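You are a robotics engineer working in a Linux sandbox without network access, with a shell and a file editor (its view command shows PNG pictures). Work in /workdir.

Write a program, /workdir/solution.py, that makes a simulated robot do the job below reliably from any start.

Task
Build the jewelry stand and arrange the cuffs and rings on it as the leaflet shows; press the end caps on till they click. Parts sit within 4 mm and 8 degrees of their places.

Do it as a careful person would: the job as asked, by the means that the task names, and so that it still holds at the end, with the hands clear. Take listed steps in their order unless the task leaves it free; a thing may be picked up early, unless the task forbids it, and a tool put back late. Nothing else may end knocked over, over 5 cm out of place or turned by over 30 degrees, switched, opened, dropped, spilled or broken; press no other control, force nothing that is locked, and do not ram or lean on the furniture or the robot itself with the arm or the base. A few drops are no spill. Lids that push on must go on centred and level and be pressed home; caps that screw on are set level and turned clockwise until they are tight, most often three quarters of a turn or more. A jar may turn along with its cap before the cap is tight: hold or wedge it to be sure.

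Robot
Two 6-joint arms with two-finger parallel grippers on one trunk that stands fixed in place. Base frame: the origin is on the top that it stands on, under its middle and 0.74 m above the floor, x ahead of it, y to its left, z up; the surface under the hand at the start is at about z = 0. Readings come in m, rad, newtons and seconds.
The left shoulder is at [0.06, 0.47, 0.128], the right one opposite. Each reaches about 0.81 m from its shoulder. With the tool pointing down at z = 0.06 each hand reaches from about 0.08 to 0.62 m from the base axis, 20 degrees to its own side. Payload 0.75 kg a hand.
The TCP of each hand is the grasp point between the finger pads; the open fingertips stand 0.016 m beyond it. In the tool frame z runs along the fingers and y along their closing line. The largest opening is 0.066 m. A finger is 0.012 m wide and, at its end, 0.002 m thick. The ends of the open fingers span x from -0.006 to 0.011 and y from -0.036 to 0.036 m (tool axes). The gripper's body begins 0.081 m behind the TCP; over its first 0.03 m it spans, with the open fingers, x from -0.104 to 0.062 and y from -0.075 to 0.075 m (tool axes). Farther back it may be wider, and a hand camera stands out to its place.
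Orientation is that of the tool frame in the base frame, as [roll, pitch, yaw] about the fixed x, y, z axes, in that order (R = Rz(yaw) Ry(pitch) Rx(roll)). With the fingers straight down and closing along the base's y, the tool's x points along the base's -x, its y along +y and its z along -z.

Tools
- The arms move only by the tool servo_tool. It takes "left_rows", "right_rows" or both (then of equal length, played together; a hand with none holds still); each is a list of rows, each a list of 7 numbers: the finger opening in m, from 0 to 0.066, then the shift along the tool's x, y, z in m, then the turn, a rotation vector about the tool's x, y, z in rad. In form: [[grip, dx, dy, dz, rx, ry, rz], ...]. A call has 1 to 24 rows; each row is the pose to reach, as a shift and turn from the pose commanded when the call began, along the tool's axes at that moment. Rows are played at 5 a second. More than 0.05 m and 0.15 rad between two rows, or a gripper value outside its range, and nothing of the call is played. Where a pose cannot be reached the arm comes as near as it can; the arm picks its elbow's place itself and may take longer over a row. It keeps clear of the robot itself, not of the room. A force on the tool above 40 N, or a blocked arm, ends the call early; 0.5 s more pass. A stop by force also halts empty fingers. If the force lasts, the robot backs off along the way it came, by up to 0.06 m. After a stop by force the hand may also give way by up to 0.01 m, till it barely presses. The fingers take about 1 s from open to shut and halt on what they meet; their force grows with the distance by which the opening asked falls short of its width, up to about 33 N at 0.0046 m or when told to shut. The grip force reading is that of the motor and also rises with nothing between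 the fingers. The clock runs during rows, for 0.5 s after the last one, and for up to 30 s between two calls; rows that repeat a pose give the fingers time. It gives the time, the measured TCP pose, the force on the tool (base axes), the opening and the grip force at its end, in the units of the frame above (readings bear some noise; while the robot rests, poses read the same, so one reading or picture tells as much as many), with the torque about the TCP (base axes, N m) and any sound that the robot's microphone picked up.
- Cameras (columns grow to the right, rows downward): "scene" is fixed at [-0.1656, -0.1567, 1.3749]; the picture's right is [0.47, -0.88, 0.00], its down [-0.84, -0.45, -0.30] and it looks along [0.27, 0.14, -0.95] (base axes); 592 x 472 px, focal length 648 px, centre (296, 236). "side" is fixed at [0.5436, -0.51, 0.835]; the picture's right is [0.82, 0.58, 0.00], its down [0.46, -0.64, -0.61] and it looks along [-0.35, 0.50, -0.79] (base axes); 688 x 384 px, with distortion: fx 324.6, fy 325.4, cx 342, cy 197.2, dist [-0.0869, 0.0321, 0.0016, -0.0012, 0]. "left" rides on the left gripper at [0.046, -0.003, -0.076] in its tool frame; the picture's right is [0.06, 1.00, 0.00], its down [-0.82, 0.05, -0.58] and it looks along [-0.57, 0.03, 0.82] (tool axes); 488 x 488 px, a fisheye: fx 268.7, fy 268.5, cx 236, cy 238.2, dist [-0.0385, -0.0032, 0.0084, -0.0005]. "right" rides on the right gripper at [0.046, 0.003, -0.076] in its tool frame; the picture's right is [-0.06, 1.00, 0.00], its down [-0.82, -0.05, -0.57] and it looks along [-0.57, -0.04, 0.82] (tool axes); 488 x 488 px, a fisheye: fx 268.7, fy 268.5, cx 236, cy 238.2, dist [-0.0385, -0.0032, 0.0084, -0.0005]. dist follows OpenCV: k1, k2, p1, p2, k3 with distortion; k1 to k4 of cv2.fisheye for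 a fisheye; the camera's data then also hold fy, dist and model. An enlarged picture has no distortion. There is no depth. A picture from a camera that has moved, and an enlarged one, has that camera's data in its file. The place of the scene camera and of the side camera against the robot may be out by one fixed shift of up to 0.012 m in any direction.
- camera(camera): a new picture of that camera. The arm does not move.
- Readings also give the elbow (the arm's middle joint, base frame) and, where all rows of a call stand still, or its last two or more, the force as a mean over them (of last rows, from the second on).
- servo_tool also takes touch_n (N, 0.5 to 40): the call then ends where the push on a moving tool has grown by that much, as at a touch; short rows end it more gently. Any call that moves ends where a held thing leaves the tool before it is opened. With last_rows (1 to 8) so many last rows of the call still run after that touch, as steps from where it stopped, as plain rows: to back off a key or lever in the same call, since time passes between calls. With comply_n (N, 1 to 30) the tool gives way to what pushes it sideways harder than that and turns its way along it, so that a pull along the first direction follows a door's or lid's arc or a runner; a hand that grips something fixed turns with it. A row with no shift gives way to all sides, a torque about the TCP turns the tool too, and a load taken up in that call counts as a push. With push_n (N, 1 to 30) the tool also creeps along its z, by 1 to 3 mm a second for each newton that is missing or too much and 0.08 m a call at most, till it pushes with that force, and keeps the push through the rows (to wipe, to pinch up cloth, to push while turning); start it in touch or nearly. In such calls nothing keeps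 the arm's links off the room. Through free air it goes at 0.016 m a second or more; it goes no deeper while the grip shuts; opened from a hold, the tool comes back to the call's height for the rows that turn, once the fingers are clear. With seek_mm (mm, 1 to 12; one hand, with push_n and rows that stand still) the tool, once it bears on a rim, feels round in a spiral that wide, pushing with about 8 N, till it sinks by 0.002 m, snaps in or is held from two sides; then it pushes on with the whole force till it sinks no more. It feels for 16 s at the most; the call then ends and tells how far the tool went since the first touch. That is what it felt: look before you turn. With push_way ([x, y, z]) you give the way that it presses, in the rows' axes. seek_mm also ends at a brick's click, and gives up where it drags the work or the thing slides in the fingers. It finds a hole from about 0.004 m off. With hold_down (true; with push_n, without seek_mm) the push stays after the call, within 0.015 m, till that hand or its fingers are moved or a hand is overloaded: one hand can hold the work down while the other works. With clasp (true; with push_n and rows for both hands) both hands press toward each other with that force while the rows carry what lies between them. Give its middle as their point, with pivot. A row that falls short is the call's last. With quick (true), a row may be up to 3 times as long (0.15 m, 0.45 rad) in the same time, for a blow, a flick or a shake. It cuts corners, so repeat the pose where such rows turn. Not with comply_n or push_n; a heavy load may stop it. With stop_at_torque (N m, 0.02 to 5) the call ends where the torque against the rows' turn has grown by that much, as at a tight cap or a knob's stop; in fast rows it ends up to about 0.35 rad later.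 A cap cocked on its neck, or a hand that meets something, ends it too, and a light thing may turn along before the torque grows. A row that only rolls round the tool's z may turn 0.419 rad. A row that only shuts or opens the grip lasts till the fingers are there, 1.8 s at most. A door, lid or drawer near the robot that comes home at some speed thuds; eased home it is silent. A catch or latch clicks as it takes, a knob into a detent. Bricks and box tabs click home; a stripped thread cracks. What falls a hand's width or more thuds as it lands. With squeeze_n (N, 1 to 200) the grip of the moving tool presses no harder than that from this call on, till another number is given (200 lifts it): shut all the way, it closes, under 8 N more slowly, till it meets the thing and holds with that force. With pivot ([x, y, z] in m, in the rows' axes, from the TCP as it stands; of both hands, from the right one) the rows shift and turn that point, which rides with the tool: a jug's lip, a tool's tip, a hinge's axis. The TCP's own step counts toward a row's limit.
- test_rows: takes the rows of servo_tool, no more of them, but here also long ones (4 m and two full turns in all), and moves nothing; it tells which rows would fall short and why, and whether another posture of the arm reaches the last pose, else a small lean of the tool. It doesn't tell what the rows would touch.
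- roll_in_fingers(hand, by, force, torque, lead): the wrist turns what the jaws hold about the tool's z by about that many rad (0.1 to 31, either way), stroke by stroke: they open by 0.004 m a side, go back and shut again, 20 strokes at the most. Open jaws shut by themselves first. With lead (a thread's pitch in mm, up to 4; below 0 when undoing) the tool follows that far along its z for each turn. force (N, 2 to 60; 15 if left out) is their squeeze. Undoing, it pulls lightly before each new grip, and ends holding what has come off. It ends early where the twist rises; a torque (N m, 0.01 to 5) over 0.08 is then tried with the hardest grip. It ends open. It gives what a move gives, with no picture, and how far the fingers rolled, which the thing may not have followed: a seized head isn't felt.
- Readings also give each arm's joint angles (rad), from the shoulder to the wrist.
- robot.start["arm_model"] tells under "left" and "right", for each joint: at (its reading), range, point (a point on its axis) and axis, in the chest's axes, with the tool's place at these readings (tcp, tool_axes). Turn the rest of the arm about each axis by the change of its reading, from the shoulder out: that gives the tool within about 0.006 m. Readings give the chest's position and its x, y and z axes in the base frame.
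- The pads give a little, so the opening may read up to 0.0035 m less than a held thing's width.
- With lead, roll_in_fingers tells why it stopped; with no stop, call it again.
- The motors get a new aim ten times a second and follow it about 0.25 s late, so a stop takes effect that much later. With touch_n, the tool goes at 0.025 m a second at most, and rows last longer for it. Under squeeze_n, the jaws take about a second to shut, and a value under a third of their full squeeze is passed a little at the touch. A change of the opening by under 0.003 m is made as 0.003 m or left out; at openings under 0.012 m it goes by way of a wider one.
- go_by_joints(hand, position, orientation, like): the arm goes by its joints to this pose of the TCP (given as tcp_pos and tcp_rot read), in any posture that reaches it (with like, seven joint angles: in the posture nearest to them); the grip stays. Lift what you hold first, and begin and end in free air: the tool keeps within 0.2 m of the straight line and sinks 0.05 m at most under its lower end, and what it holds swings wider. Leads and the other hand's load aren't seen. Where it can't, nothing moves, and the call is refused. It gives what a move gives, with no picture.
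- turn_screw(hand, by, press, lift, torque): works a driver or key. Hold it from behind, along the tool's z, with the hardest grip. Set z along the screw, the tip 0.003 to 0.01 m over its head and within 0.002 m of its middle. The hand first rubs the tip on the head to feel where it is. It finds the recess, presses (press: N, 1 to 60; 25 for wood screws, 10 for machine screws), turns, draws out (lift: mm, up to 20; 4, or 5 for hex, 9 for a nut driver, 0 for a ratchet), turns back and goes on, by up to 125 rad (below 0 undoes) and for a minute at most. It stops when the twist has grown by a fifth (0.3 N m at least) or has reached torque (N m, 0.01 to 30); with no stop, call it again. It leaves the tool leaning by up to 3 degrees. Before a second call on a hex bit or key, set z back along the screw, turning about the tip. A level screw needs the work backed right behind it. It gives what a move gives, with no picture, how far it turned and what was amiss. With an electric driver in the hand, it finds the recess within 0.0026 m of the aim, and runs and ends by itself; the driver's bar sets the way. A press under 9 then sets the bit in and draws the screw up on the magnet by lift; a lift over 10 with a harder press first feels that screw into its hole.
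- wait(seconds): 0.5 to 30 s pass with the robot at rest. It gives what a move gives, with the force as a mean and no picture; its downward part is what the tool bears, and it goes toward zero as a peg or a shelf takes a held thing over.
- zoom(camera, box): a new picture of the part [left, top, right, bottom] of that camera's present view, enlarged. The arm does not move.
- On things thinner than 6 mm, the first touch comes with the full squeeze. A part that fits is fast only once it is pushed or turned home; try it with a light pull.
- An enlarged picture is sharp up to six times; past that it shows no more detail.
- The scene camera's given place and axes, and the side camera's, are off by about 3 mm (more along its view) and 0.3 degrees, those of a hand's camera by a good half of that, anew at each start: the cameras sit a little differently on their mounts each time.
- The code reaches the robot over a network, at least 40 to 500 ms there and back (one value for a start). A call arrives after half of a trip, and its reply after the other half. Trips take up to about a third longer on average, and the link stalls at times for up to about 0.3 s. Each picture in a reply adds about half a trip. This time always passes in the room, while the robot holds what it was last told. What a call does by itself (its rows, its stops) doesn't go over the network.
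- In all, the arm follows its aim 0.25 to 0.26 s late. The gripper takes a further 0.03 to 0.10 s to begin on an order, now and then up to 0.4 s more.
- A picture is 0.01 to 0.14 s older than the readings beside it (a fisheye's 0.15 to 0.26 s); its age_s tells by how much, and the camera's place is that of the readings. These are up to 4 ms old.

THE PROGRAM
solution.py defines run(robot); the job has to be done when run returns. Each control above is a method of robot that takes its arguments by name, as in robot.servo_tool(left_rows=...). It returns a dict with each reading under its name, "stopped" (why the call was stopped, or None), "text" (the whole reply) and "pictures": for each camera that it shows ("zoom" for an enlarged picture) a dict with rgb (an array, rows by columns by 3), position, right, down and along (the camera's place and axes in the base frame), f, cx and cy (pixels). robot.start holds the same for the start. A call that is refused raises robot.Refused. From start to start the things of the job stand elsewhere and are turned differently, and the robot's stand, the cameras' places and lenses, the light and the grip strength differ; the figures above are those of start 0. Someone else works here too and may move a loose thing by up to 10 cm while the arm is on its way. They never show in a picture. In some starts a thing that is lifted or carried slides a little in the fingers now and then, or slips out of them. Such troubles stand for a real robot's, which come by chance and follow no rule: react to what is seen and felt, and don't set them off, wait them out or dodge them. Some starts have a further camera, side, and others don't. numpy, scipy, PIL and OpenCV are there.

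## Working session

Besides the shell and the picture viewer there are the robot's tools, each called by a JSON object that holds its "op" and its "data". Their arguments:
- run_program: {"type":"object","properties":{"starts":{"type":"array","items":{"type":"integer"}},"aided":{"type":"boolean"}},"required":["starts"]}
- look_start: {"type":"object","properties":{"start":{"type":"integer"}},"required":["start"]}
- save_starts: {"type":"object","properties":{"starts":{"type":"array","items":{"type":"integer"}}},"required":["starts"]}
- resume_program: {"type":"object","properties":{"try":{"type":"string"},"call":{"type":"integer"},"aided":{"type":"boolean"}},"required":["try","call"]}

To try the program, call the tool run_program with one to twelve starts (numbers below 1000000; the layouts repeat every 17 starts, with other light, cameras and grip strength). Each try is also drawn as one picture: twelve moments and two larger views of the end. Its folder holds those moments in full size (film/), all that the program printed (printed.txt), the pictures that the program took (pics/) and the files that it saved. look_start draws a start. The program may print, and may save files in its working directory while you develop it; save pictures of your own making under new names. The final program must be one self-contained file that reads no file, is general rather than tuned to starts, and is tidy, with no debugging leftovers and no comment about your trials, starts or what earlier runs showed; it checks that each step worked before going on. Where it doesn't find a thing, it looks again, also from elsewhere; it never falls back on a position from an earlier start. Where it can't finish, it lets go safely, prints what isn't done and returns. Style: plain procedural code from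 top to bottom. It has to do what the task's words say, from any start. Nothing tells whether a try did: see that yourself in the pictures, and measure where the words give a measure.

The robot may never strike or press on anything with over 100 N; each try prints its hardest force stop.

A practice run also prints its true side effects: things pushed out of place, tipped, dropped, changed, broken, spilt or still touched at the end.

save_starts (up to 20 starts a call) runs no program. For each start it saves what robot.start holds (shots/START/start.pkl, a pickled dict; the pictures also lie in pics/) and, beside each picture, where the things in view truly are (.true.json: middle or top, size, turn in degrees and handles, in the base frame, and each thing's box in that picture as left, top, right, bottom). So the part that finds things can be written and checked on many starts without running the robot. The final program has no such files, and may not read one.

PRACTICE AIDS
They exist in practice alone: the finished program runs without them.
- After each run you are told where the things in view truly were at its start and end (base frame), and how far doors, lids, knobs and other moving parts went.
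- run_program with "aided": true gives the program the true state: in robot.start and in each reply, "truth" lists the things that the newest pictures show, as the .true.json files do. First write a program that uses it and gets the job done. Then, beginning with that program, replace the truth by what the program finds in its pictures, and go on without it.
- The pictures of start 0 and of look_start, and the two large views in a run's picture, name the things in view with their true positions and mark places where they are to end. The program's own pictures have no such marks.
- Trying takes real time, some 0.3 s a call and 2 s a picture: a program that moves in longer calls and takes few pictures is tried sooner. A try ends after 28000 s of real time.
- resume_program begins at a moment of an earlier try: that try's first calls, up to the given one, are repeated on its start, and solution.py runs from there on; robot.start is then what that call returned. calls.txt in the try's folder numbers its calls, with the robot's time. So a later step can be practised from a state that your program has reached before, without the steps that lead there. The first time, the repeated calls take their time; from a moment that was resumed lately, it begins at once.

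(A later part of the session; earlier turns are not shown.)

```bash
cd /workdir; cat src/z_debug.py; cat ed.py; cat build.sh; ls
```

```text
import time as _time, os as _os, pickle as _pickle, traceback as _tb
np.set_printoptions(precision=1,suppress=True,linewidth=220)
_S=dict(clock=0,truth=None,O=None,n=0,pic=0,ov=None,cell=None,f=None,t0=_time.time())
def _L(*a):
    _S['f'].write('%.0f '%_S['clock']+' '.join(str(x) for x in a)+'\n'); _S['f'].flush()
class _Spy:
    def __init__(s,r): s._r=r; s.Refused=r.Refused; s.start=r.start
    def __getattr__(s,n):
        f=getattr(s._r,n)
        def g(*a,**k):
            r=f(*a,**k); _S['clock']=r.get('clock',_S['clock']); _S['n']+=1; _S['r']=r
            if r.get('truth'): _S['truth']=r['truth']
            odd=[l for l in r['text'].split('\n') if l and not l.startswith(('clock','left_','right_','chest','left joints','right joints','head pan')) and n not in('camera','zoom')]
            if odd or r.get('stopped'): _L('   REPLY',_S['n'],r.get('stopped'),odd)
            return r
        return g
def _things(t): return t['things'] if isinstance(t,dict) else t
def _err(part,T):
    if not _S['truth'] or _S['O'] is None or T is None: return ''
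    c=apply(T,np.array([0,0,0.004*(part['kind']=='cuff')]))
    cand=[t for t in _things(_S['truth']) if part['kind'] in t['name'].replace('earring','').replace('ring cone','cone') and (part['kind'] not in('cuff','ring') or part['colour'] in t['name'])]
    if not cand: return 'no truth'
    t=min(cand,key=lambda t:norm(np.array(t['centre'])-_S['O']-c))
    return 'err%s tilt %.0f/%s'%((c-np.array(t['centre'])+_S['O'])*1e3,np.degrees(np.arccos(np.clip(T[2,2],-1,1))),t.get('tilt'))
def _p(T): return 'None' if T is None else '%s%s'%(T[:3,3]*1e3,Rotation.from_matrix(T[:3,:3]).as_euler('xyz',degrees=True).round())
def _wrap(name):
    def deco(w):
        f=globals()[name]; globals()[name]=lambda *a,**k:w(f,*a,**k)
    return deco
def _flush():
    if _S['ov'] is not None: cv2.imwrite('ov/%03d.jpg'%_S['ov'][2],_S['ov'][1][...,::-1],[cv2.IMWRITE_JPEG_QUALITY,88])
    _S['ov']=None
def _draw(view,shape,T,blockers,col):
    k=2 if view['fisheye'] is not None else 1
    if _S['ov'] is None or _S['ov'][0] is not view['rgb']:
        _flush(); im=(255*(view['rgb']/255)**0.7).astype(np.uint8); im[view['free']==0]//=2
        _S['ov']=(view['rgb'],cv2.resize(im,None,fx=k,fy=k,interpolation=cv2.INTER_CUBIC),_S['n'])
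    P=outline(shape,T,view['T'][:3,3],blockers)[0]
    for u in (project(view,P[in_view(view,P)])+0.5)*k-0.5 if len(P) else []:
        cv2.circle(_S['ov'][1],tuple(np.rint(u*16).astype(int).tolist()),10,col,-1,cv2.LINE_AA,4)
@_wrap('fit')
def _(f,view,shape,guess,cov,blockers=()):
    r=f(view,shape,guess,cov,blockers); _S['fit']=r; _S['fits']=_S.get('fits',[])[-9:]+[dict(r,_s=shape)]
    if view['fisheye'] is not None and not _S.get('searching'): _draw(view,shape,r['pose'],blockers,(0,255,0) if 'planes' in shape else (255,255,0))
    return r
@_wrap('search')
def _(f,view,parts,least):
    new=[p for p in parts if p['pose'] is None]; t=_time.process_time(); _S['searching']=1
    if view['fisheye'] is None and new: _pickle.dump(dict(rgb=view['rgb'].astype(np.uint8),T=view['T'],f=view['f'],centre=view['centre'],free=np.packbits(view['free']),known=[p['pose'] for p in parts],base=_S['cell']['base']),open('view%03d.pkl'%_S['n'],'wb'))
    f(view,parts,least); _S['searching']=0
    _L('search',_S['n'],'%.0fs'%(_time.process_time()-t))
    for p in new: _L('   found',p['name'],_p(p['pose']),'m%.2f'%p.get('merit',0),_err(p,p['pose']))
    _draw(view,FIXTURE,np.eye(4),(),(255,255,0))
    for p in parts:
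        if p['pose'] is not None: _draw(view,p['shape'],p['pose'],blockers_of(parts,p),(0,255,0))
    _flush()
@_wrap('set_up')
def _(f,robot):
    _S['cell']=f(robot); return _S['cell']
@_wrap('locate_plate')
def _(f,cell):
    f(cell); _L('plate',_p(inv(cell['base'])),_S['O'])
@_wrap('calibrate_mount')
def _(f,arm):
    f(arm); _L('mount',_p(arm['mount']),'%.2f'%_S['fit']['support'])
@_wrap('look')
def _(f,arm,but=None):
    v=f(arm,but); r=_S['fit']
    _pickle.dump(dict(png=cv2.imencode('.png',v['rgb'].astype(np.uint8))[1],free=np.packbits(v['free']),**{k:v[k] for k in('T','tool','f','centre','fisheye','doubt')},opening=arm['opening'],hand=arm['hand'],parts=[(p['name'],p['pose']) for p in arm['cell']['parts']],held=arm['held'] and (arm['held']['name'],arm['held']['in hand']),truth=_S['truth'],O=_S['O']),open('ov/%03d.pkl'%_S['n'],'wb'))
    _L('  look',_S['n'],arm['hand'][0],'sup %.2f len %.2f'%(r['support'],r['length']),'' if v['located'] else 'LOST','corr',step_to(pose(v['tool'][:3,3]),r['pose'])[3:]*1e3,(_S.get('pre',v['tool'])[:3,3]-v['tool'][:3,3])*1e3,'rest',arm['errors'][18:]*1e3); return v
@_wrap('play')
def _(f,arm,c):
    r=f(arm,c)
    if 'shoulder' in arm: _S['pre']=true_tool(arm)
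    return r
@_wrap('sight')
def _(f,arm,part):
    T=part['pose']; _S['fits']=[]; _S['g']=[]
    try: return f(arm,part)
    finally: _L('  sight',_S['n'],part['name'],' '.join('%.2f/%.2f'%(r['support'],r['weakest']) for r in _S['fits'] if r['length']<8*part['shape']['radius']*4 and 'planes' in r['_s']),'moved',step_to(T,part['pose'] if part['pose'] is not None else T)*np.r_[[1e3]*3,[57.3]*3],_p(part['pose']),_err(part,part['pose']))
@_wrap('tint_of')
def _(f,view,part,blockers):
    r=f(view,part,blockers); _L('  tint',part['name'],None if r is None else '%.2f %.2f %.2f'%tuple(r)); return r
@_wrap('is_reversed')
def _(f,view,part,blockers,margin):
    r=f(view,part,blockers,margin); _L('  flip',_S['n'],part['name'],'seated' if part['seat'] else 'side' if margin==1 else 'top','%.2f'%(_S['g'][-1]/_S['g'][-2]),r); return r
@_wrap('refit')
def _(f,*a):
    r=f(*a); _S['g']=_S.get('g',[])[-20:]+[(r['support']-.35)*r['length']+1e-9]; return r
@_wrap('aim')
def _(f,arm,target,near,view):
    part=arm['held']; T=f(arm,target,near,view); k=len(target['parents'])
    _L('  aim',' '.join('%.2f'%r['support'] for r in _S['fits'][len(_S['fits'])-k:]),'goal',step_to(target['pose'],T@part['in hand'])[:3]*1e3,_err(part,true_tool(arm)@part['in hand'])); return T
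@_wrap('sight_in_hand')
def _(f,arm,view,target):
    part=arm['held']; H=part['in hand']
    try: f(arm,view,target)
    finally: _L('  inhand',_S['n'],' '.join('%.2f'%r['support'] for r in _S['fits'][-6:]),'slid',step_to(H,part['in hand'])*np.r_[[1e3]*3,[57.3]*3],_err(part,true_tool(arm)@part['in hand']))
@_wrap('glide')
def _(f,arm,T,learn=True):
    f(arm,T,learn); e=step_to(T,true_tool(arm))*1e3; _L('      glide',_S['n'],'z%.1f'%(T[2,3]*1e3),'miss',e,'F',np.array(_S['r'][arm['hand']+'_contact_force']),*(['sag',arm['sag']*1e3,'band',arm['band']] if learn else [_err(arm['held'],true_tool(arm)@arm['held']['in hand']) if arm['held'] else '']))
@_wrap('travel')
def _(f,arm,q):
    t=_S['clock']; a=arm['adrift']; f(arm,q); _L('    travel',_S['n'],arm['hand'][0],'%.0fs'%(_S['clock']-t),'q',(q*57.3).round(),'miss',(arm['q']-q)*1e3,'resync' if a else '')
@_wrap('lower')
def _(f,arm,T,entry,*a):
    h=f(arm,T,entry,*a); p=arm['held']; _L('  lower',_S['n'],'%.1f of %.0f'%(h*1e3,entry*1e3),*([_p(true_tool(arm)@p['in hand']),_err(p,true_tool(arm)@p['in hand'])] if p else [])); return h
@_wrap('set_grip')
def _(f,arm,o):
    f(arm,o); _L('    grip %.1f -> %.1f'%(o*1e3,arm['opening']*1e3),_S['r'][arm['hand']+'_grip_force'])
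@_wrap('push_till_click')
def _(f,arm):
    g=globals()['play']; T=true_tool(arm); Q=[]
    def p(arm,c):
        g(arm,c); Q.append('%.0f:%s'%(arm['force'],(apply(true_tool(arm),TIP_CORNER)-apply(T,TIP_CORNER))*1e3))
    globals()['play']=p
    try: f(arm)
    finally: globals()['play']=g
    _L('  pressed',arm['clicked'],arm['hand'],'%.0f'%np.degrees(np.arccos(-T[2,2])),apply(T,TIP_CORNER)*1e3,*Q[::3],*Q[-2:])
@_wrap('press_home')
def _(f,cell,seat):
    _L('PRESS',_S['n']); f(cell,seat); _L('  after press',_p(seat['part']['pose']),_err(seat['part'],seat['part']['pose']))
@_wrap('measure')
def _(f,view,part,slack,blockers):
    r=f(view,part,slack,blockers); _S.setdefault('m',[]).append((part,r)); return r
@_wrap('inspect')
def _(f,cell):
    _S['m']=[]; _dump(cell); f(cell)
    for s in cell['seats']:
        p=s['part']; _L('  inspect',s['name'],is_done(s),' '.join('%.2f/%.2f/%.0f'%(r['support'],r['weakest'],r['length']/p['shape']['radius']) for q,r in _S['m'] if q is p),*([step_to(s['pose'],p['pose'])[:3]*1e3,_err(p,p['pose'])] if p['pose'] is not None else []))
def _ix(l,x): return None if x is None else [i for i,y in enumerate(l) if y is x][0]
def _dump(cell):
    _pickle.dump(dict(base=cell['base'],scene=cell['scene'],surveyed=cell['surveyed'],O=_S['O'],n=_S['n'],arms=[{k:v for k,v in a.items() if k not in('robot','cell','held')} for a in cell['arms']],
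        parts=[(p['pose'],_ix(cell['seats'],p['seat']),p['ruled out'],p['fallen']) for p in cell['parts']],seats=[(_ix(cell['parts'],s['part']),s['clicked'],s['tries']) for s in cell['seats']]),open('ov/state%04d.pkl'%_S['n'],'wb'))
def _load(cell,d):
    place_robot(cell,d['base']); cell.update(scene=d['scene'],surveyed=d['surveyed']); _S['O']=d['O']; _S['n']=d['n']
    for a,b in zip(cell['arms'],d['arms']): a.update(b)
    for p,(T,s,r,*x) in zip(cell['parts'],d['parts']): p.update({'fallen':any(x),'pose':T,'seat':None if s is None else cell['seats'][s],'ruled out':r})
    for s,(p,c,t) in zip(cell['seats'],d['seats']): s.update(part=None if p is None else cell['parts'][p],clicked=c,tries=max(t-1,0))
@_wrap('work_on')
def _(f,cell,seat):
    _dump(cell)
    if _STOP and _ix(cell['seats'],seat)>=_STOP: raise _Stop()
    f(cell,seat)
@_wrap('get_bearings')
def _(f,cell):
    if _STATE: _load(cell,_pickle.loads(__import__('base64').b64decode(_STATE)))
    else: f(cell)
class _Stop(Exception): pass
_STOP=0; _STATE=None
@_wrap('plan')
def _(f,cell,parts,seat):
    t=_time.process_time(); m=f(cell,parts,seat)
    if not m: return m
    _L('PLAN',_S['n'],m['part']['name'],m['arm']['hand'],'cost %.1f'%m['cost'],'direct' if m['target'] is seat else 'VIA '+_p(m['target']['pose']),'w%.0f'%(m['width']*1e3),'tilts %.0f %.0f'%tuple(np.degrees(np.arccos(-m[k][2,2])) for k in('take','put')),'%.1fs'%(_time.process_time()-t)); return m
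@_wrap('leave')
def _(f,arm,t):
    p=arm['held']; f(arm,t); _L('PUT',p['name'],'seated' if p['seat'] else 'loose' if t['seat'] else 'aside',_p(p['pose']))
@_wrap('succeeds')
def _(f,cell,action,*a):
    def g(*a):
        try: action(*a)
        except Setback: raise
        except _Stop: raise
        except Exception as e: _L('CRASH',repr(e),_tb.format_exc()); raise
    return f(cell,g,*a)
_init=Setback.__init__
def _sb(s,*a): _L('SETBACK',_S['n'],*a); _init(s,*a)
Setback.__init__=_sb
_real_run=run
def run(robot):
    _os.makedirs('ov',exist_ok=True); _S['f']=open('log.txt','w'); t=robot.start.get('truth')
    if t:
        _S['truth']=t; c=[x['centre'] for x in _things(t) if x['name']=='ring cone' and abs(x['centre'][2]-0.047)<0.002]
        for x,y in [(x,y) for x in (.375,.325) for y in (.06,.01,-.04)]:
            if any(abs(k[0]-x-.075)<.003 and min(abs(k[1]-y+.18),abs(k[1]-y+.235))<.002 for k in c): _S['O']=np.array([x,y,0])
    try: _real_run(_Spy(robot))
    except _Stop: pass
    except Exception as e: open('crash.txt','w').write(_tb.format_exc()); _L('CRASH',repr(e)); print('CRASH',repr(e))
    finally: _flush(); _L('END calls',_S['n'],'cpu %.0f real %.0f'%(_time.process_time(),_time.time()-_S['t0']))
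_TEST=''
@_wrap('aim')
def _(f,arm,target,near,view):
    T=f(arm,target,near,view)
    return pose((0,0.006,0))@T if 'shift' in _TEST and target.get('name')=='black cuff' and not _S.get('shifted') else T
@_wrap('straighten')
def _(f,cell,part,seat):
    _S['shifted']=1; _L('PLAN',_S['n'],'a','STR','-',part['name'],_p(part['pose'])); f(cell,part,seat)
@_wrap('hand_picture')
def _(f,arm):
    _S['whole']=f(arm); return _S['whole']
@_wrap('close_up')
def _(f,arm,view,point):
    n=_S['n']; v=f(arm,view,point); _pickle.dump(dict(zoom=_S['r']['pictures']['zoom']),open('ov/z%03d.pkl'%n,'wb')); return v
@_wrap('measure_roll')
def _(f,cell,part,c):
    f(cell,part,c); _L('  roll',part['name'],'%+.0f'%(step_to(nearest_alike(part,part['seat']['pose'],part['pose']),part['pose'])[4]/DEG),_err(part,part['pose']))
@_wrap('aim')
def _(f,arm,target,near,view):
    T=f(arm,target,near,view); p=arm['held']
    if 'roll' in _TEST and target.get('name')=='teal cuff' and not _S.get('shifted') and true_tool(arm)[2,3]-T[2,3]<0.012:
        return rolled(T@p['in hand'],14*DEG)@inv(p['in hand'])
    return T
@_wrap('let_go')
def _(f,arm):
    p=arm['held']; f(arm)
    if 'roll' in _TEST and p['name']=='teal cuff' and p['seat'] and not _S.get('shifted'): p['pose']=rolled(p['pose'],-14*DEG)
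@_wrap('stand_straight')
def _(f,cell,seat):
    _L('PLAN',_S['n'],'a','PINCH','-',_p(seat['part']['pose'])); f(cell,seat)
def sub(path,a,b,n=1):
    path='/workdir/src/'+path+'.py'
    s=open(path).read(); assert s.count(a)==n,(path,a,s.count(a)); open(path,'w').write(s.replace(a,b))
def func(path,name,new):
    import re
    path='/workdir/src/'+path+'.py'; s=open(path).read()
    i=s.index('\ndef '+name+'(')+1; m=re.search(r'\n\n\n(?=\S)',s[i:]); j=i+m.start() if m else len(s.rstrip('\n'))
    open(path,'w').write(s[:i]+new.strip('\n')+s[j:] if new else s[:i-2]+s[j:])
#!/bin/bash
# build.sh [extra pieces...]
cd /workdir/src; cat a_geometry.py b_world.py c_vision.py d_arm.py e_plan.py f_look.py g_job.py $(for p in "$@"; do echo $p.py; done) > ../solution.py; cd ..; python3 -m py_compile solution.py && wc -l solution.py
__pycache__
al.py
ba.pkl
ba.py
build.sh
cal0.py
cal1.py
cc.py
cc2.py
cc3.py
cc4.py
cm.py
col.py
cropcap.py
cs.py
ct.py
dev.py
dr.py
dr1.txt
dr2.txt
e3.py
ed.py
ev.py
f1.py
f2.py
fg.py
final_039.py
fl.py
fl2.py
found.pkl
g1.py
g2.py
geo0.py
hop.py
i1.py
i2.py
i3.py
i4.py
i5.py
ih.py
ih2.py
kin0.py
lag.py
lf.py
lg.sh
lk.py
m.png
mc.py
mont.py
ob.py
ob2.py
ol.py
ol1.txt
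ol2.py
ol2.txt
pics
pv.py
r1.py
r10.py
r11.py
r2.py
r3.py
r4.py
r5.py
r6.py
r7.py
r8.py
r9.py
rect.py
res.sh
runs
sh.pkl
sh.py
shots
solution.py
src
src_015
src_022
src_030
src_032
src_036
src_039
st.py
start0
sv.py
t5.py
t6.py
tb.sh
tp.py
tq.py
tr.py
ts.py
v
vt.py
wb.py
wb2.py
wb3.py
```

```bash
cd /workdir; cat src/b_world.py; cat src/e_plan.py
```

```text
# -------------------------------------------------------------------------------------- the world

def solid(x, y, z, size, R=np.eye(3)):
    """An obstacle in mm: a box of three half sizes, or a cylinder of radius and half length."""
    return pose(np.array([x, y, z]) * MM, R), np.array(size) * MM


def ground_block(x, y, length, width, top):
    return solid(x, y, top / 2, (length / 2, width / 2, top / 2))


PLATE_TOP, SOCKET_FLOOR, POCKET_FLOOR, STAND_X = 29, 16, 14, 35
BLOCKS = [(0, 0, 150, 230, PLATE_TOP), (75, 227.5, 60, 125, 27), (75, -207.5, 40, 100, 27)]
GROUND = [ground_block(72.5, 0, 521, 776, 9)] + [ground_block(*block) for block in BLOCKS]
GROUND += [ground_block(x, y, 8, 12, 13) for x in (-30.5, 1.2) for y in (185.2, 305.3)]
LEAFLET = pose(np.array([129, 0, 9]) * MM, rot(1, 29 * DEG)) @ at(10, 0, 170)
SOCKETS, CONE_HOLES, RECESS = [(STAND_X, -86), (STAND_X, 86)], [(-42, -25), (-42, -80)], (-36, 60)
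UPRIGHT_STORE, CONE_STORE = [(75, 190), (75, 265)], [(75, -180), (75, -235)]
FIXTURE = lines(
    [rectangle(*block) for block in BLOCKS] + [rectangle(72.5, 0, 509, 764, 9)]
    + [rectangle(x, y, 37.6, 17.6, PLATE_TOP) for x, y in SOCKETS]
    + [rectangle(x, y, 37.6, 17.6, 27) for x, y in UPRIGHT_STORE]
    + [circle(x, y, 16.2, PLATE_TOP, 16) for x, y in CONE_HOLES] + [circle(*RECESS, 52.6, PLATE_TOP, 36)], 5)
SCREENS = [(stack([(length / 2 - 1, width / 2 - 1, 9), (length / 2 - 1, width / 2 - 1, top - 0.2)]), at(x, y, 0))
           for x, y, length, width, top in BLOCKS] + [(stack([(12, 215, -170), (12, 215, 175)]), LEAFLET)]

WALLS = [solid(465, 0, 300, (100, 900, 600)), solid(0, 742, 300, (900, 100, 600))]

ON_SIDE, ON_FACE, OVER = rot(0, np.pi / 2), rot(1, np.pi / 2), rot(0, np.pi)
HALF_TURN = np.array([np.eye(3), rot(2, np.pi)])
ROUND = rot(2, np.arange(24) * 15 * DEG)
CUFF_RADII, CUFF_WIDTH, CUFF_ARC = (28, 25.5), 15.6, 133

# Each kind of part: its shape, its hull as obstacles, the turns that leave it the same, the axis that it
# is round about, the ways it can lie (the usual one first, each with the range and step of its heading
# in degrees), the pockets that it may stand in, the axes along which a view tells its ends apart, and
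# its holds (closing axis, width, height on the part, how far the tips may reach past); the spare holds
# are kept for tight spots.
KINDS = dict(
    upright=dict(shape=fork([(7.9, 17.9, 54.9, 7.2, 54.9), (7.9, 17.9, 52.7, 5, 52.7),
                             (7.9, 17.9, -53.7, 5, 22.9), (7.9, 16.7, -54.9, 5, 22.9)]),
                 hull=[solid(0, 0, 0, (8, 18, 55))], same=HALF_TURN,
                 lies=[(np.eye(3), 180, 10), (ON_FACE, 360, 6), (ON_SIDE, 360, 6), (OVER, 180, 10)],
                 pockets=[at(x, y, POCKET_FLOOR + 55, 90) for x, y in UPRIGHT_STORE], telling=[0, 2],
                 holds=[("y", 36, 30, (8, 2)), ("y", 36, 10, (8, 2)), ("x", 16, 10, (8, 2))]),
    bar=dict(shape=lathe([(0, -92.7), (3.9, -92.7), (3.9, -76), (16, -76), (16, 76), (3.9, 76), (3.9, 92.7),
                          (0, 92.7)], axis=0),
             hull=[solid(0, 0, 0, (16, 76), ON_FACE), solid(0, 0, 0, (4, 93), ON_FACE)],
             same=np.array([R @ S for R in rot(0, np.arange(24) * 15 * DEG) for S in HALF_TURN]), round=0,
             lies=[(np.eye(3), 180, 4)], holds=[("y", 32, 0, (11, 6))]),
    cap=dict(shape=stack([(0, 0, 7), (10.7, 20.7, 7), (10.7, 20.7, -7), (8.4, 18.4, -7), (8.4, 18.4, 2), (0, 0, 2)]),
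             hull=[solid(0, 0, 0, (11, 21, 7))], same=HALF_TURN,
             lies=[(np.eye(3), 180, 10), (OVER, 180, 10), (ON_FACE, 360, 12), (ON_SIDE, 360, 15)],
             telling=[2], holds=[("x", 22, 0, (4.5, 3, 1)), ("y", 42, 0, (4.5, 3, 1))],
             spares=[("z", 14, 0, (3, -3))]),
    cuff=dict(shape=lathe([(CUFF_RADII[k], side * CUFF_WIDTH / 2) for k, side in ((0, -1), (0, 1), (1, 1), (1, -1))],
                          axis=0, start=90 - CUFF_ARC, end=90 + CUFF_ARC, steps=38),
              hull=[solid(0, 0, 0, (28, 8), ON_FACE)], same=HALF_TURN,
              lies=[(np.eye(3), 180, 7.5), (ON_FACE, 360, 15), (OVER, 180, 7.5)], holds=[("y", 56, 0, (8, 3))],
              spares=[("x", 15.6, 26.5, (5,))]),
    cone=dict(shape=lathe([(0, -33), (6.5, -33), (7.5, -32), (7.5, 11), (1.9, 33), (0, 33)], steps=24),
              hull=[solid(0, 0, 0, (7.5, 33))], same=ROUND, round=2, lies=[(ON_FACE, 360, 10), (np.eye(3), 1, 1)],
              pockets=[at(x, y, POCKET_FLOOR + 33) for x, y in CONE_STORE], telling=[0, 1, 2],
              holds=[("y", 15, 0, (8, 2))]),
    ring=dict(shape=lathe([(10.9, -4.5), (10.9, 4.5), (9.1, 4.5), (9.1, -4.5)]),
              hull=[solid(0, 0, 0, (11, 4.5))], same=np.r_[ROUND, ROUND @ OVER], round=2,
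              lies=[(np.eye(3), 1, 1), (ON_FACE, 180, 15)], holds=[("y", 22, 0, (2.7, 1.2, -0.3))],
              spares=[("z", 9, 0, (-2,))]),
    dish=dict(shape=lathe([(0, -13), (25, -13), (25, 12.3), (22, 12.3), (22, -9.5), (0, -9.5)]),
              hull=[solid(0, 0, 0, (25, 13))], same=ROUND, round=2,
              lies=[(np.eye(3), 1, 1), (OVER, 1, 1), (ON_FACE, 360, 15)], telling=[2],
              holds=[("y", 50, 4, (5, 2, 0))], spares=[("z", 25.5, 0, (-8,))]))

# Each colour: a path in the plane of (red against green, yellow against blue), its width, and the
# range of its brightness against that of the mat.
COLOURS = dict(
    walnut=([(0.21, 0.14), (0.27, 0.25), (0.48, 0.66)], 0.07, (0.0, 1.6)),
    velvet=([(0.27, -0.01), (0.8, 0.05)], 0.1, (0.3, 1.6)),
    gold=([(0.0, 0.3), (0.14, 0.62), (0.24, 0.8), (0.4, 1.35)], 0.08, (0.0, 9)),
    teal=([(-0.35, -0.17), (-1.4, -0.7)], 0.12, (0.0, 9)),
    green=([(-0.3, -0.1), (-0.29, 0.15), (-0.85, 0.2)], 0.12, (0.0, 9)),
    red=([(0.5, 0.15), (0.9, 0.45), (1.4, 0.65)], 0.13, (0.0, 9)),
    pink=([(0.14, 0.02), (0.6, 0.13)], 0.06, (0.8, 9)),
    black=([(-0.02, -0.12), (0.13, 0.16)], 0.06, (0.0, 0.65)),
    silver=([(-0.04, -0.1), (0.15, 0.22)], 0.06, (0.85, 9)))
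MAT_HUE = np.float32([-0.07, -0.18])
# Hue and brightness of the upper faces of the cuffs and rings, seen from close by.
TINTS = dict(gold=(0.24, 0.8, 0.06), silver=(0.06, 0.08, 0.06), black=(0.06, 0.08, -0.35),
             teal=(-0.9, -0.4, 0.06), red=(1.1, 0.65, 0.06), green=(-0.5, 0.3, 0.06))

# The parts, the most striking ones first.
PARTS = ["velvet bar", "pink dish", "teal cuff", "green ring", "red ring", "walnut upright", "walnut upright",
         "walnut cone", "walnut cone", "gold cuff", "gold cap", "gold cap", "gold ring", "black cuff",
         "silver cuff", "silver ring"]

# The leaflet's steps in their order: the part, its place, how far above that (mm) it first meets
# something, and the earlier steps whose parts it goes onto.
STEPS = ([("walnut upright", at(x, y, SOCKET_FLOOR + 55, 90), 13, []) for x, y in SOCKETS]
         + [("velvet bar", at(STAND_X, 0, 98, 90), 44, [0, 1])]
         + [("gold cap", at(x, y, 124, 90), 9, [k]) for k, (x, y) in enumerate(SOCKETS)]
         + [(colour + " cuff", at(STAND_X, y, 88.5, 90), 45, [2])
            for colour, y in (("gold", 54), ("silver", 18), ("black", -18), ("teal", -54))]
         + [("walnut cone", at(x, y, SOCKET_FLOOR + 33), 13, []) for x, y in CONE_HOLES]
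         + [(colour + " ring", at(*CONE_HOLES[k], PLATE_TOP + z), 57.5 - z, [9 + k])
            for colour, k, z in (("gold", 0, 4.5), ("silver", 1, 4.5), ("red", 0, 13.5), ("green", 1, 13.5))]
         + [("pink dish", at(*RECESS, SOCKET_FLOOR + 13), 13, [])])


def distance(obstacle, points):
    """Signed distance of points from an obstacle."""
    T, size = obstacle
    d = np.abs((points - T[:3, 3]) @ T[:3, :3])
    if len(size) == 2:
        d = np.stack([np.hypot(d[..., 0], d[..., 1]), d[..., 2]], -1)
    d = d - size
    return norm(np.maximum(d, 0), axis=-1) + np.minimum(d.max(-1), 0)


def hull(part, T=None):
    return [((part["pose"] if T is None else T) @ place, size) for place, size in part["hull"]]


def blockers_of(parts, but=None):
    return SCREENS + [(part["shape"], part["pose"]) for part in parts if part is not but and part["pose"] is not None]


def ground_height(points, inset=MM):
    height = np.zeros(points.shape[:-1])
    for T, size in GROUND:
        height[(np.abs(points[..., :2] - T[:2, 3]) < size[:2] - inset).all(-1)] = 2 * size[2]
    return height


def set_down(shape, T, height):
    """T shifted up or down so that the lowest point of the shape is at this height."""
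    return raised(T, height - apply(T, shape["points"])[:, 2].min())


def settled(shape, T, inset):
    """T tilted and lowered as the shape would come to rest on the steps of the ground."""
    points = shape["points"][::1 + len(shape["points"]) // 800]
    tilts = np.array([(0, 0, 0, a, b, 0) for a in (0, -1, 1, -2, 2) for b in (0, -1, 1, -2, 2)], float)
    for size in (8, 8, 4, 2, 1, 0.5):
        trials = moved(T, tilts * size * DEG)
        places = apply(trials, points)
        lifts = (ground_height(places, inset) - places[..., 2]).max(1)
        T = raised(trials[lifts.argmin()], lifts.min())
    return T


def is_borne(shape, T):
    """Whether the ground bears a shape on all sides of its middle, and doesn't run through it."""
    points = apply(T, shape["points"])
    feet = points[points[:, 2] < ground_height(points, -3 * MM) + 2.5 * MM] - T[:3, 3]
    return (len(feet) and (feet @ ROUND[:, :, 0].T).max(0).min() > -4 * MM
            and (points[:, 2] - ground_height(points, 3 * MM)).min() > -3 * MM)


def nearest_alike(part, T, wanted):
    """Of the poses in which the part looks as it does at T, the one that is turned least from wanted."""
    turns = T[:3, :3] @ part["same"]
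    T = pose(T[:3, 3], turns[dot(turns, wanted[:3, :3]).sum(1).argmax()])
    if "round" in part:
        T = T @ pose(R=rot(part["round"], step_to(T, wanted)[3:] @ T[:3, part["round"]]))
    return T


# --------------------------------------------------------------------------------------- planning

# How high the hand hovers over its work, by how much the fingers open wider than a part, and the
# posture in which an arm waits.
HOVER, MARGIN = 22 * MM, 9 * MM
PARKED = inverse(pose((0.22, 0, 0.2), DOWN))


def obstacles_of(cell, but=None):
    return cell["fixed"] + [obstacle for part in cell["parts"] if part is not but and part["pose"] is not None
                            for obstacle in hull(part)]


def gaps(arm, q, T, opening, obstacles, load=np.zeros((0, 3))):
    """Least distances of postures from each obstacle and the arm's foot; far from the tips they count for less."""
    hand = np.concatenate([*fingers(opening), BODY, load])
    points = np.concatenate([apply(T, hand), links(arm, q)], -2)
    scales = np.r_[1 + np.maximum(TIPS[2] - hand[:, 2], 0) / (70 * MM), np.full(points.shape[-2] - len(hand), 4)]
    squares, result = dot(points, points), []
    for obstacle in obstacles:
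        centre, distances = obstacle[0][:3, 3], np.full(points.shape[:-1], np.inf)
        near = squares - 2 * points @ centre + centre @ centre < (norm(obstacle[1]) + 50 * MM) ** 2
        distances[near] = distance(obstacle, points[near])
        result.append((distances / scales).min(-1))
    result.append((distance(FOOT, apply(chain(q)[2], hand)) / scales[:len(hand)]).min(-1))
    return np.stack(result, -1)


def strain(q):
    """Cost of a posture: it grows near the joints' limits and as the arm stretches."""
    room = np.nan_to_num(np.minimum(q - LOWEST, HIGHEST - q))
    cost = ((np.array([0.1, 0.1, 0.3, 0.1, 0.2, 0.15]) / np.maximum(room, 1e-6)) ** 2).sum(-1) + 0.1 * q[..., 3] ** 2
    return np.where(room.min(-1) > 0.08, cost, np.inf)


def lifted(q, height, pull=0.0):
    """The posture q with the tool at least at this height over the table, and drawn in by pull."""
    _, points, T = chain(q)
    upward = points[3, 2] + max(0, height - T[2, 3] - SHOULDERS["left"][2, 3])
    outward = min(norm(points[3, :2]) - pull, np.sqrt(max(0.58, norm(points[3])) ** 2 - upward ** 2))
    shoulder, elbow = arm_angles(outward, upward)
    return np.r_[q[0], shoulder, elbow, q[3], np.clip(q[4] + q[1] + q[2] - shoulder - elbow, 0.25, 2.1), q[5]]


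def travel(arm, goal):
    """Goes to a posture by the shortest route that keeps well clear of everything."""
    if arm["adrift"]:
        arm["sag"] = np.zeros(6)
        go_by_joints(arm, at_rest(arm, arm["q"]))
    part = arm["held"]
    load = apply(part["in hand"], part["shape"]["skin"]) if part else np.zeros((0, 3))
    obstacles, routes = [solid(0, 0, 0, (900, 900, 50))] + obstacles_of(arm["cell"], part), []
    usual = [[(height, 0), (height, pull), (height, 0)]
             for height in (0.0, 0.12, 0.16, 0.2, 0.25, 0.32) for pull in (0, 0.07, 0.16)]
    for count, (first, middle, last) in enumerate([*usual, *RANDOM.uniform((0, -0.12), (0.32, 0.1), (250, 3, 2))]):
        a, b = lifted(arm["q"], *first), lifted(goal, *last)
        corners = np.array([arm["q"], a, lifted((a + b) / 2, *middle), b, goal])
        if ((corners > LOWEST - 0.03) & (corners < HIGHEST + 0.03)).all():
            path = np.r_[corners[:1], in_rows(corners, 26 * MM, 0.11)]
            gap = gaps(arm, path, true_tool(arm, path), arm["opening"], obstacles, load)
            if (gap >= np.minimum(gap[0], 0.5 * MM) - 1e-6)[:, 1:].all():
                routes.append((len(path) + (np.maximum(24 * MM - gap, 0) ** 2).sum() / (7 * MM) ** 2, path))
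        if count >= len(usual) and len(routes) > 5:
            break
    if not routes:
        raise Setback("no free route")
    path = min(routes, key=lambda route: route[0])[1]
    end = len(path) - 1
    times = np.unique(np.clip(np.r_[0.3, np.arange(0.8, end - 1), end - 0.9, end - 0.4, end - 0.1, end], 0.1, end))
    drive(arm, np.stack([np.interp(times, np.arange(end + 1), joint) for joint in path.T], 1))


def park(arm):
    if np.abs(arm["q"] - PARKED).max() > 0.1:
        travel(arm, PARKED)


def make_way(arm):
    for other in arm["cell"]["arms"]:
        if other is not arm:
            park(other)


def grasps_of(kind):
    """The ways to hold a kind of part: the tool's poses in the part's frame, the widths, and the costs."""
    grasps, closing = [], dict(x=rot(2, np.pi / 2), y=np.eye(3), z=ON_SIDE)
    pitches = (rot(1, np.arange(-180, 180, 10)[:, None] * DEG) @ DOWN @ HALF_TURN).reshape(-1, 3, 3)
    for hold in kind["holds"] + kind.get("spares", []):
        axis, width, height, depths = hold
        for rank, depth in enumerate(depths):
            cost = 0.8 * rank + 20 * (hold not in kind["holds"])
            for R in closing[axis] @ pitches:
                grasps.append((pose(Z * height * MM - R @ (TIPS - Z * depth * MM), R), width * MM, cost))
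    return [np.array(column) for column in zip(*grasps)]


def clearing_height(part, T, tools):
    """How far tools must rise till their tips are above the part at T."""
    top = apply(T, part["shape"]["points"])[:, 2].max()
    return top + 5 * MM - (tools[..., 2, :3] @ TIPS + tools[..., 2, 3]) + 5 * MM * np.abs(tools[..., 2, 0])


def grasp_costs(arm, part, T, entry, wanted=True):
    """For each wanted grasp of the part at T: the cost of coming down to it, and the best tool pose."""
    poses, widths, _ = part["grasps"]
    tools = T @ pose(R=part["same"]) @ poses[:, None]
    tilts = np.arccos(np.clip(-tools[..., 2, 2], -1, 1))
    index = np.nonzero(np.reshape(wanted, (-1, 1)) & (tilts < 63 * DEG) & (np.abs(tools[..., 2, 1]) < 0.65))
    costs = np.full(tilts.shape, np.inf)
    if len(index[0]):
        heights = np.maximum(clearing_height(part, T, tools[index]), entry + 4 * MM) + HOVER
        stops = raised(tools[index][:, None], heights[:, None] * [0, 0.15, 0.4, 1])
        q = joints_for(arm, stops.reshape(-1, 4, 4)).reshape(-1, 4, 6)
        cost = (strain(q[:, 0]) + strain(q[:, 3])) / 2
        cost += (tilts[index] / (40 * DEG)) ** 2 + 9 * tools[index][:, 2, 1] ** 2
        cost[np.abs(q[:, 0] - q[:, 3]).max(1) > 1] = np.inf
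        obstacles = obstacles_of(arm["cell"], part) + hull(part, T)
        for width in np.unique(widths):
            rows = np.flatnonzero((cost < 12) & (widths[index[0]] == width))
            for batch in np.array_split(rows, 1 + len(rows) // 200):
                gap = gaps(arm, q[batch], stops[batch], min(width + MARGIN, WIDE_OPEN), obstacles).min(1)
                cost[batch] += np.where(gap > 0.5 * MM, (1.6 * MM / gap) ** 2, np.inf).sum(-1)
        cost[cost > 12] = np.inf
        for trouble in arm["troubles"]:
            apart = inv(trouble) @ tools[index]
            parallel = np.trace(apart, 0, 1, 2) > 2 + 2 * np.cos(45 * DEG)
            cost += 1.5 * parallel * (norm(apart[:, :3, 3], axis=1) < 60 * MM)
        costs[index] = cost
    return costs.min(1), tools[np.arange(len(tools)), costs.argmin(1)]


def best_move(arm, part, taking, target):
    """The cheapest way for an arm to bring a part to a target, given the costs of taking it."""
    putting = grasp_costs(arm, part, target["pose"], target["entry"], np.isfinite(taking[0]))
    costs = taking[0] + putting[0] + part["grasps"][2]
    best = costs.argmin()
    return dict(cost=costs[best], arm=arm, part=part, target=target, take=taking[1][best], put=putting[1][best],
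                width=part["grasps"][1][best])


def move_as_held(arm, targets):
    """The cheapest way to bring the held part to one of some targets, or just over it, as it sits in the fingers."""
    part, taking = arm["held"], (np.zeros(1), np.zeros((1, 4, 4)))
    held = dict(part, grasps=(inv(part["in hand"])[None], np.array([arm["opening"]]), np.zeros(1)))
    moves = [dict(best_move(arm, held, taking, dict(target, pose=raised(target["pose"], 2 * MM))), target=target)
             for target in targets]
    return dict(min(moves, key=lambda move: move["cost"]), part=part)


def free_spots(cell, part):
    """Level places with room for the part, those that both arms reach best first."""
    spots = apply(cell["base"], lattice((130, 300, 18), (-250, 250, 51), (0, 0, 1)))
    spots[:, 2] = ground_height(spots) + 8 * MM
    walls = [(T, size * [1, 1, 20]) for T, size in GROUND] + obstacles_of(cell, part)[len(GROUND) + 1:]
    room = np.min([np.abs(distance(wall, spots)) for wall in walls], 0) - part["shape"]["radius"]
    costs = norm((spots - cell["base"][:3, 3] - [0.2, 0, 0])[:, :2], axis=1) + 4 * np.maximum(35 * MM - room, 0)
    chosen = []
    for spot in spots[np.argsort(costs)]:
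        if len(chosen) < 3 and spot[2] < 20 * MM and all(norm(spot - other) > 60 * MM for other in chosen):
            chosen.append(spot)
    return chosen


def resting_places(cell, part):
    """Targets on the table where the part can be put down, in all the ways that it can lie."""
    for spot in free_spots(cell, part):
        for R, turn, _ in sorted(part["lies"], key=lambda lie: -lie[0][2, 2]):
            for heading in np.arange(0, turn, 45) * DEG:
                T = set_down(part["shape"], pose(spot, rot(2, heading) @ R), ground_height(spot))
                yield dict(pose=T, entry=0.0, parents=[], seat=False)


def takings_of(cell, parts):
    """For each part and each arm, the costs of all the ways to take the part."""
    return [(arm, part, grasp_costs(arm, part, part["pose"], 0)) for part in parts for arm in cell["arms"]]


def plan(cell, parts, seat):
    """The next move toward a seat: straight there if that is easy, else to a place where it gets easier."""
    takings = takings_of(cell, parts)
    best = min((best_move(*taking, seat) for taking in takings), key=lambda move: move["cost"])
    if best["cost"] > 10:
        _, part, _ = min(takings, key=lambda taking: taking[2][0].min())
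        takings = [taking for taking in takings if taking[1] is part]
        puttings = [(arm, part, grasp_costs(arm, part, seat["pose"], seat["entry"])) for arm in cell["arms"]]
        for target in resting_places(cell, part):
            move = min((best_move(*taking, target) for taking in takings), key=lambda move: move["cost"])
            if move["cost"] + 5 < best["cost"]:
                onward = min(best_move(*putting, target)["cost"] for putting in puttings)
                move["cost"] += 2 + min(onward, 40 - 10 * nearest_alike(part, target["pose"], seat["pose"])[2, 2])
                best = min(best, move, key=lambda move: move["cost"])
            if best["cost"] < 13:
                break
    return best if np.isfinite(best["cost"]) else clearing_move(cell, part)


def clearing_move(cell, part):
    """A move that takes a close neighbour of a part away to a free spot, if there is one."""
    def gap_to(other):
        return min(distance(obstacle, apply(part["pose"], part["shape"]["skin"])).min() for obstacle in hull(other))

    others = [other for other in cell["parts"] if other is not part and other["pose"] is not None and not other["seat"]]
    for other in sorted((other for other in others if gap_to(other) < 50 * MM), key=gap_to):
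        takings = takings_of(cell, [other])
        for target in resting_places(cell, other):
            move = min((best_move(*taking, target) for taking in takings), key=lambda move: move["cost"])
            if np.isfinite(move["cost"]):
                return move
    return None


def vantages(arm, point, ahead, aside=0.05):
    """Postures that have a point this far ahead of the hand and in its camera's sight, all round the tool's axis."""
    outward = np.arctan2(*(point - arm["shoulder"][:3, 3])[1::-1])
    R = rot(2, outward) @ rot(1, -np.array([5, 20, 35])[:, None] * DEG) @ ROUND[::2] @ DOWN
    T = pose(point - R @ [-aside, 0, ahead], R).reshape(-1, 4, 4)
    q = joints_for(arm, T)
    q, T = q[strain(q) < 2], T[strain(q) < 2]
    q = q[gaps(arm, q, T, WIDE_OPEN, obstacles_of(arm["cell"])).min(1) > 20 * MM]
    return q[np.argsort(q[:, 5])]
```

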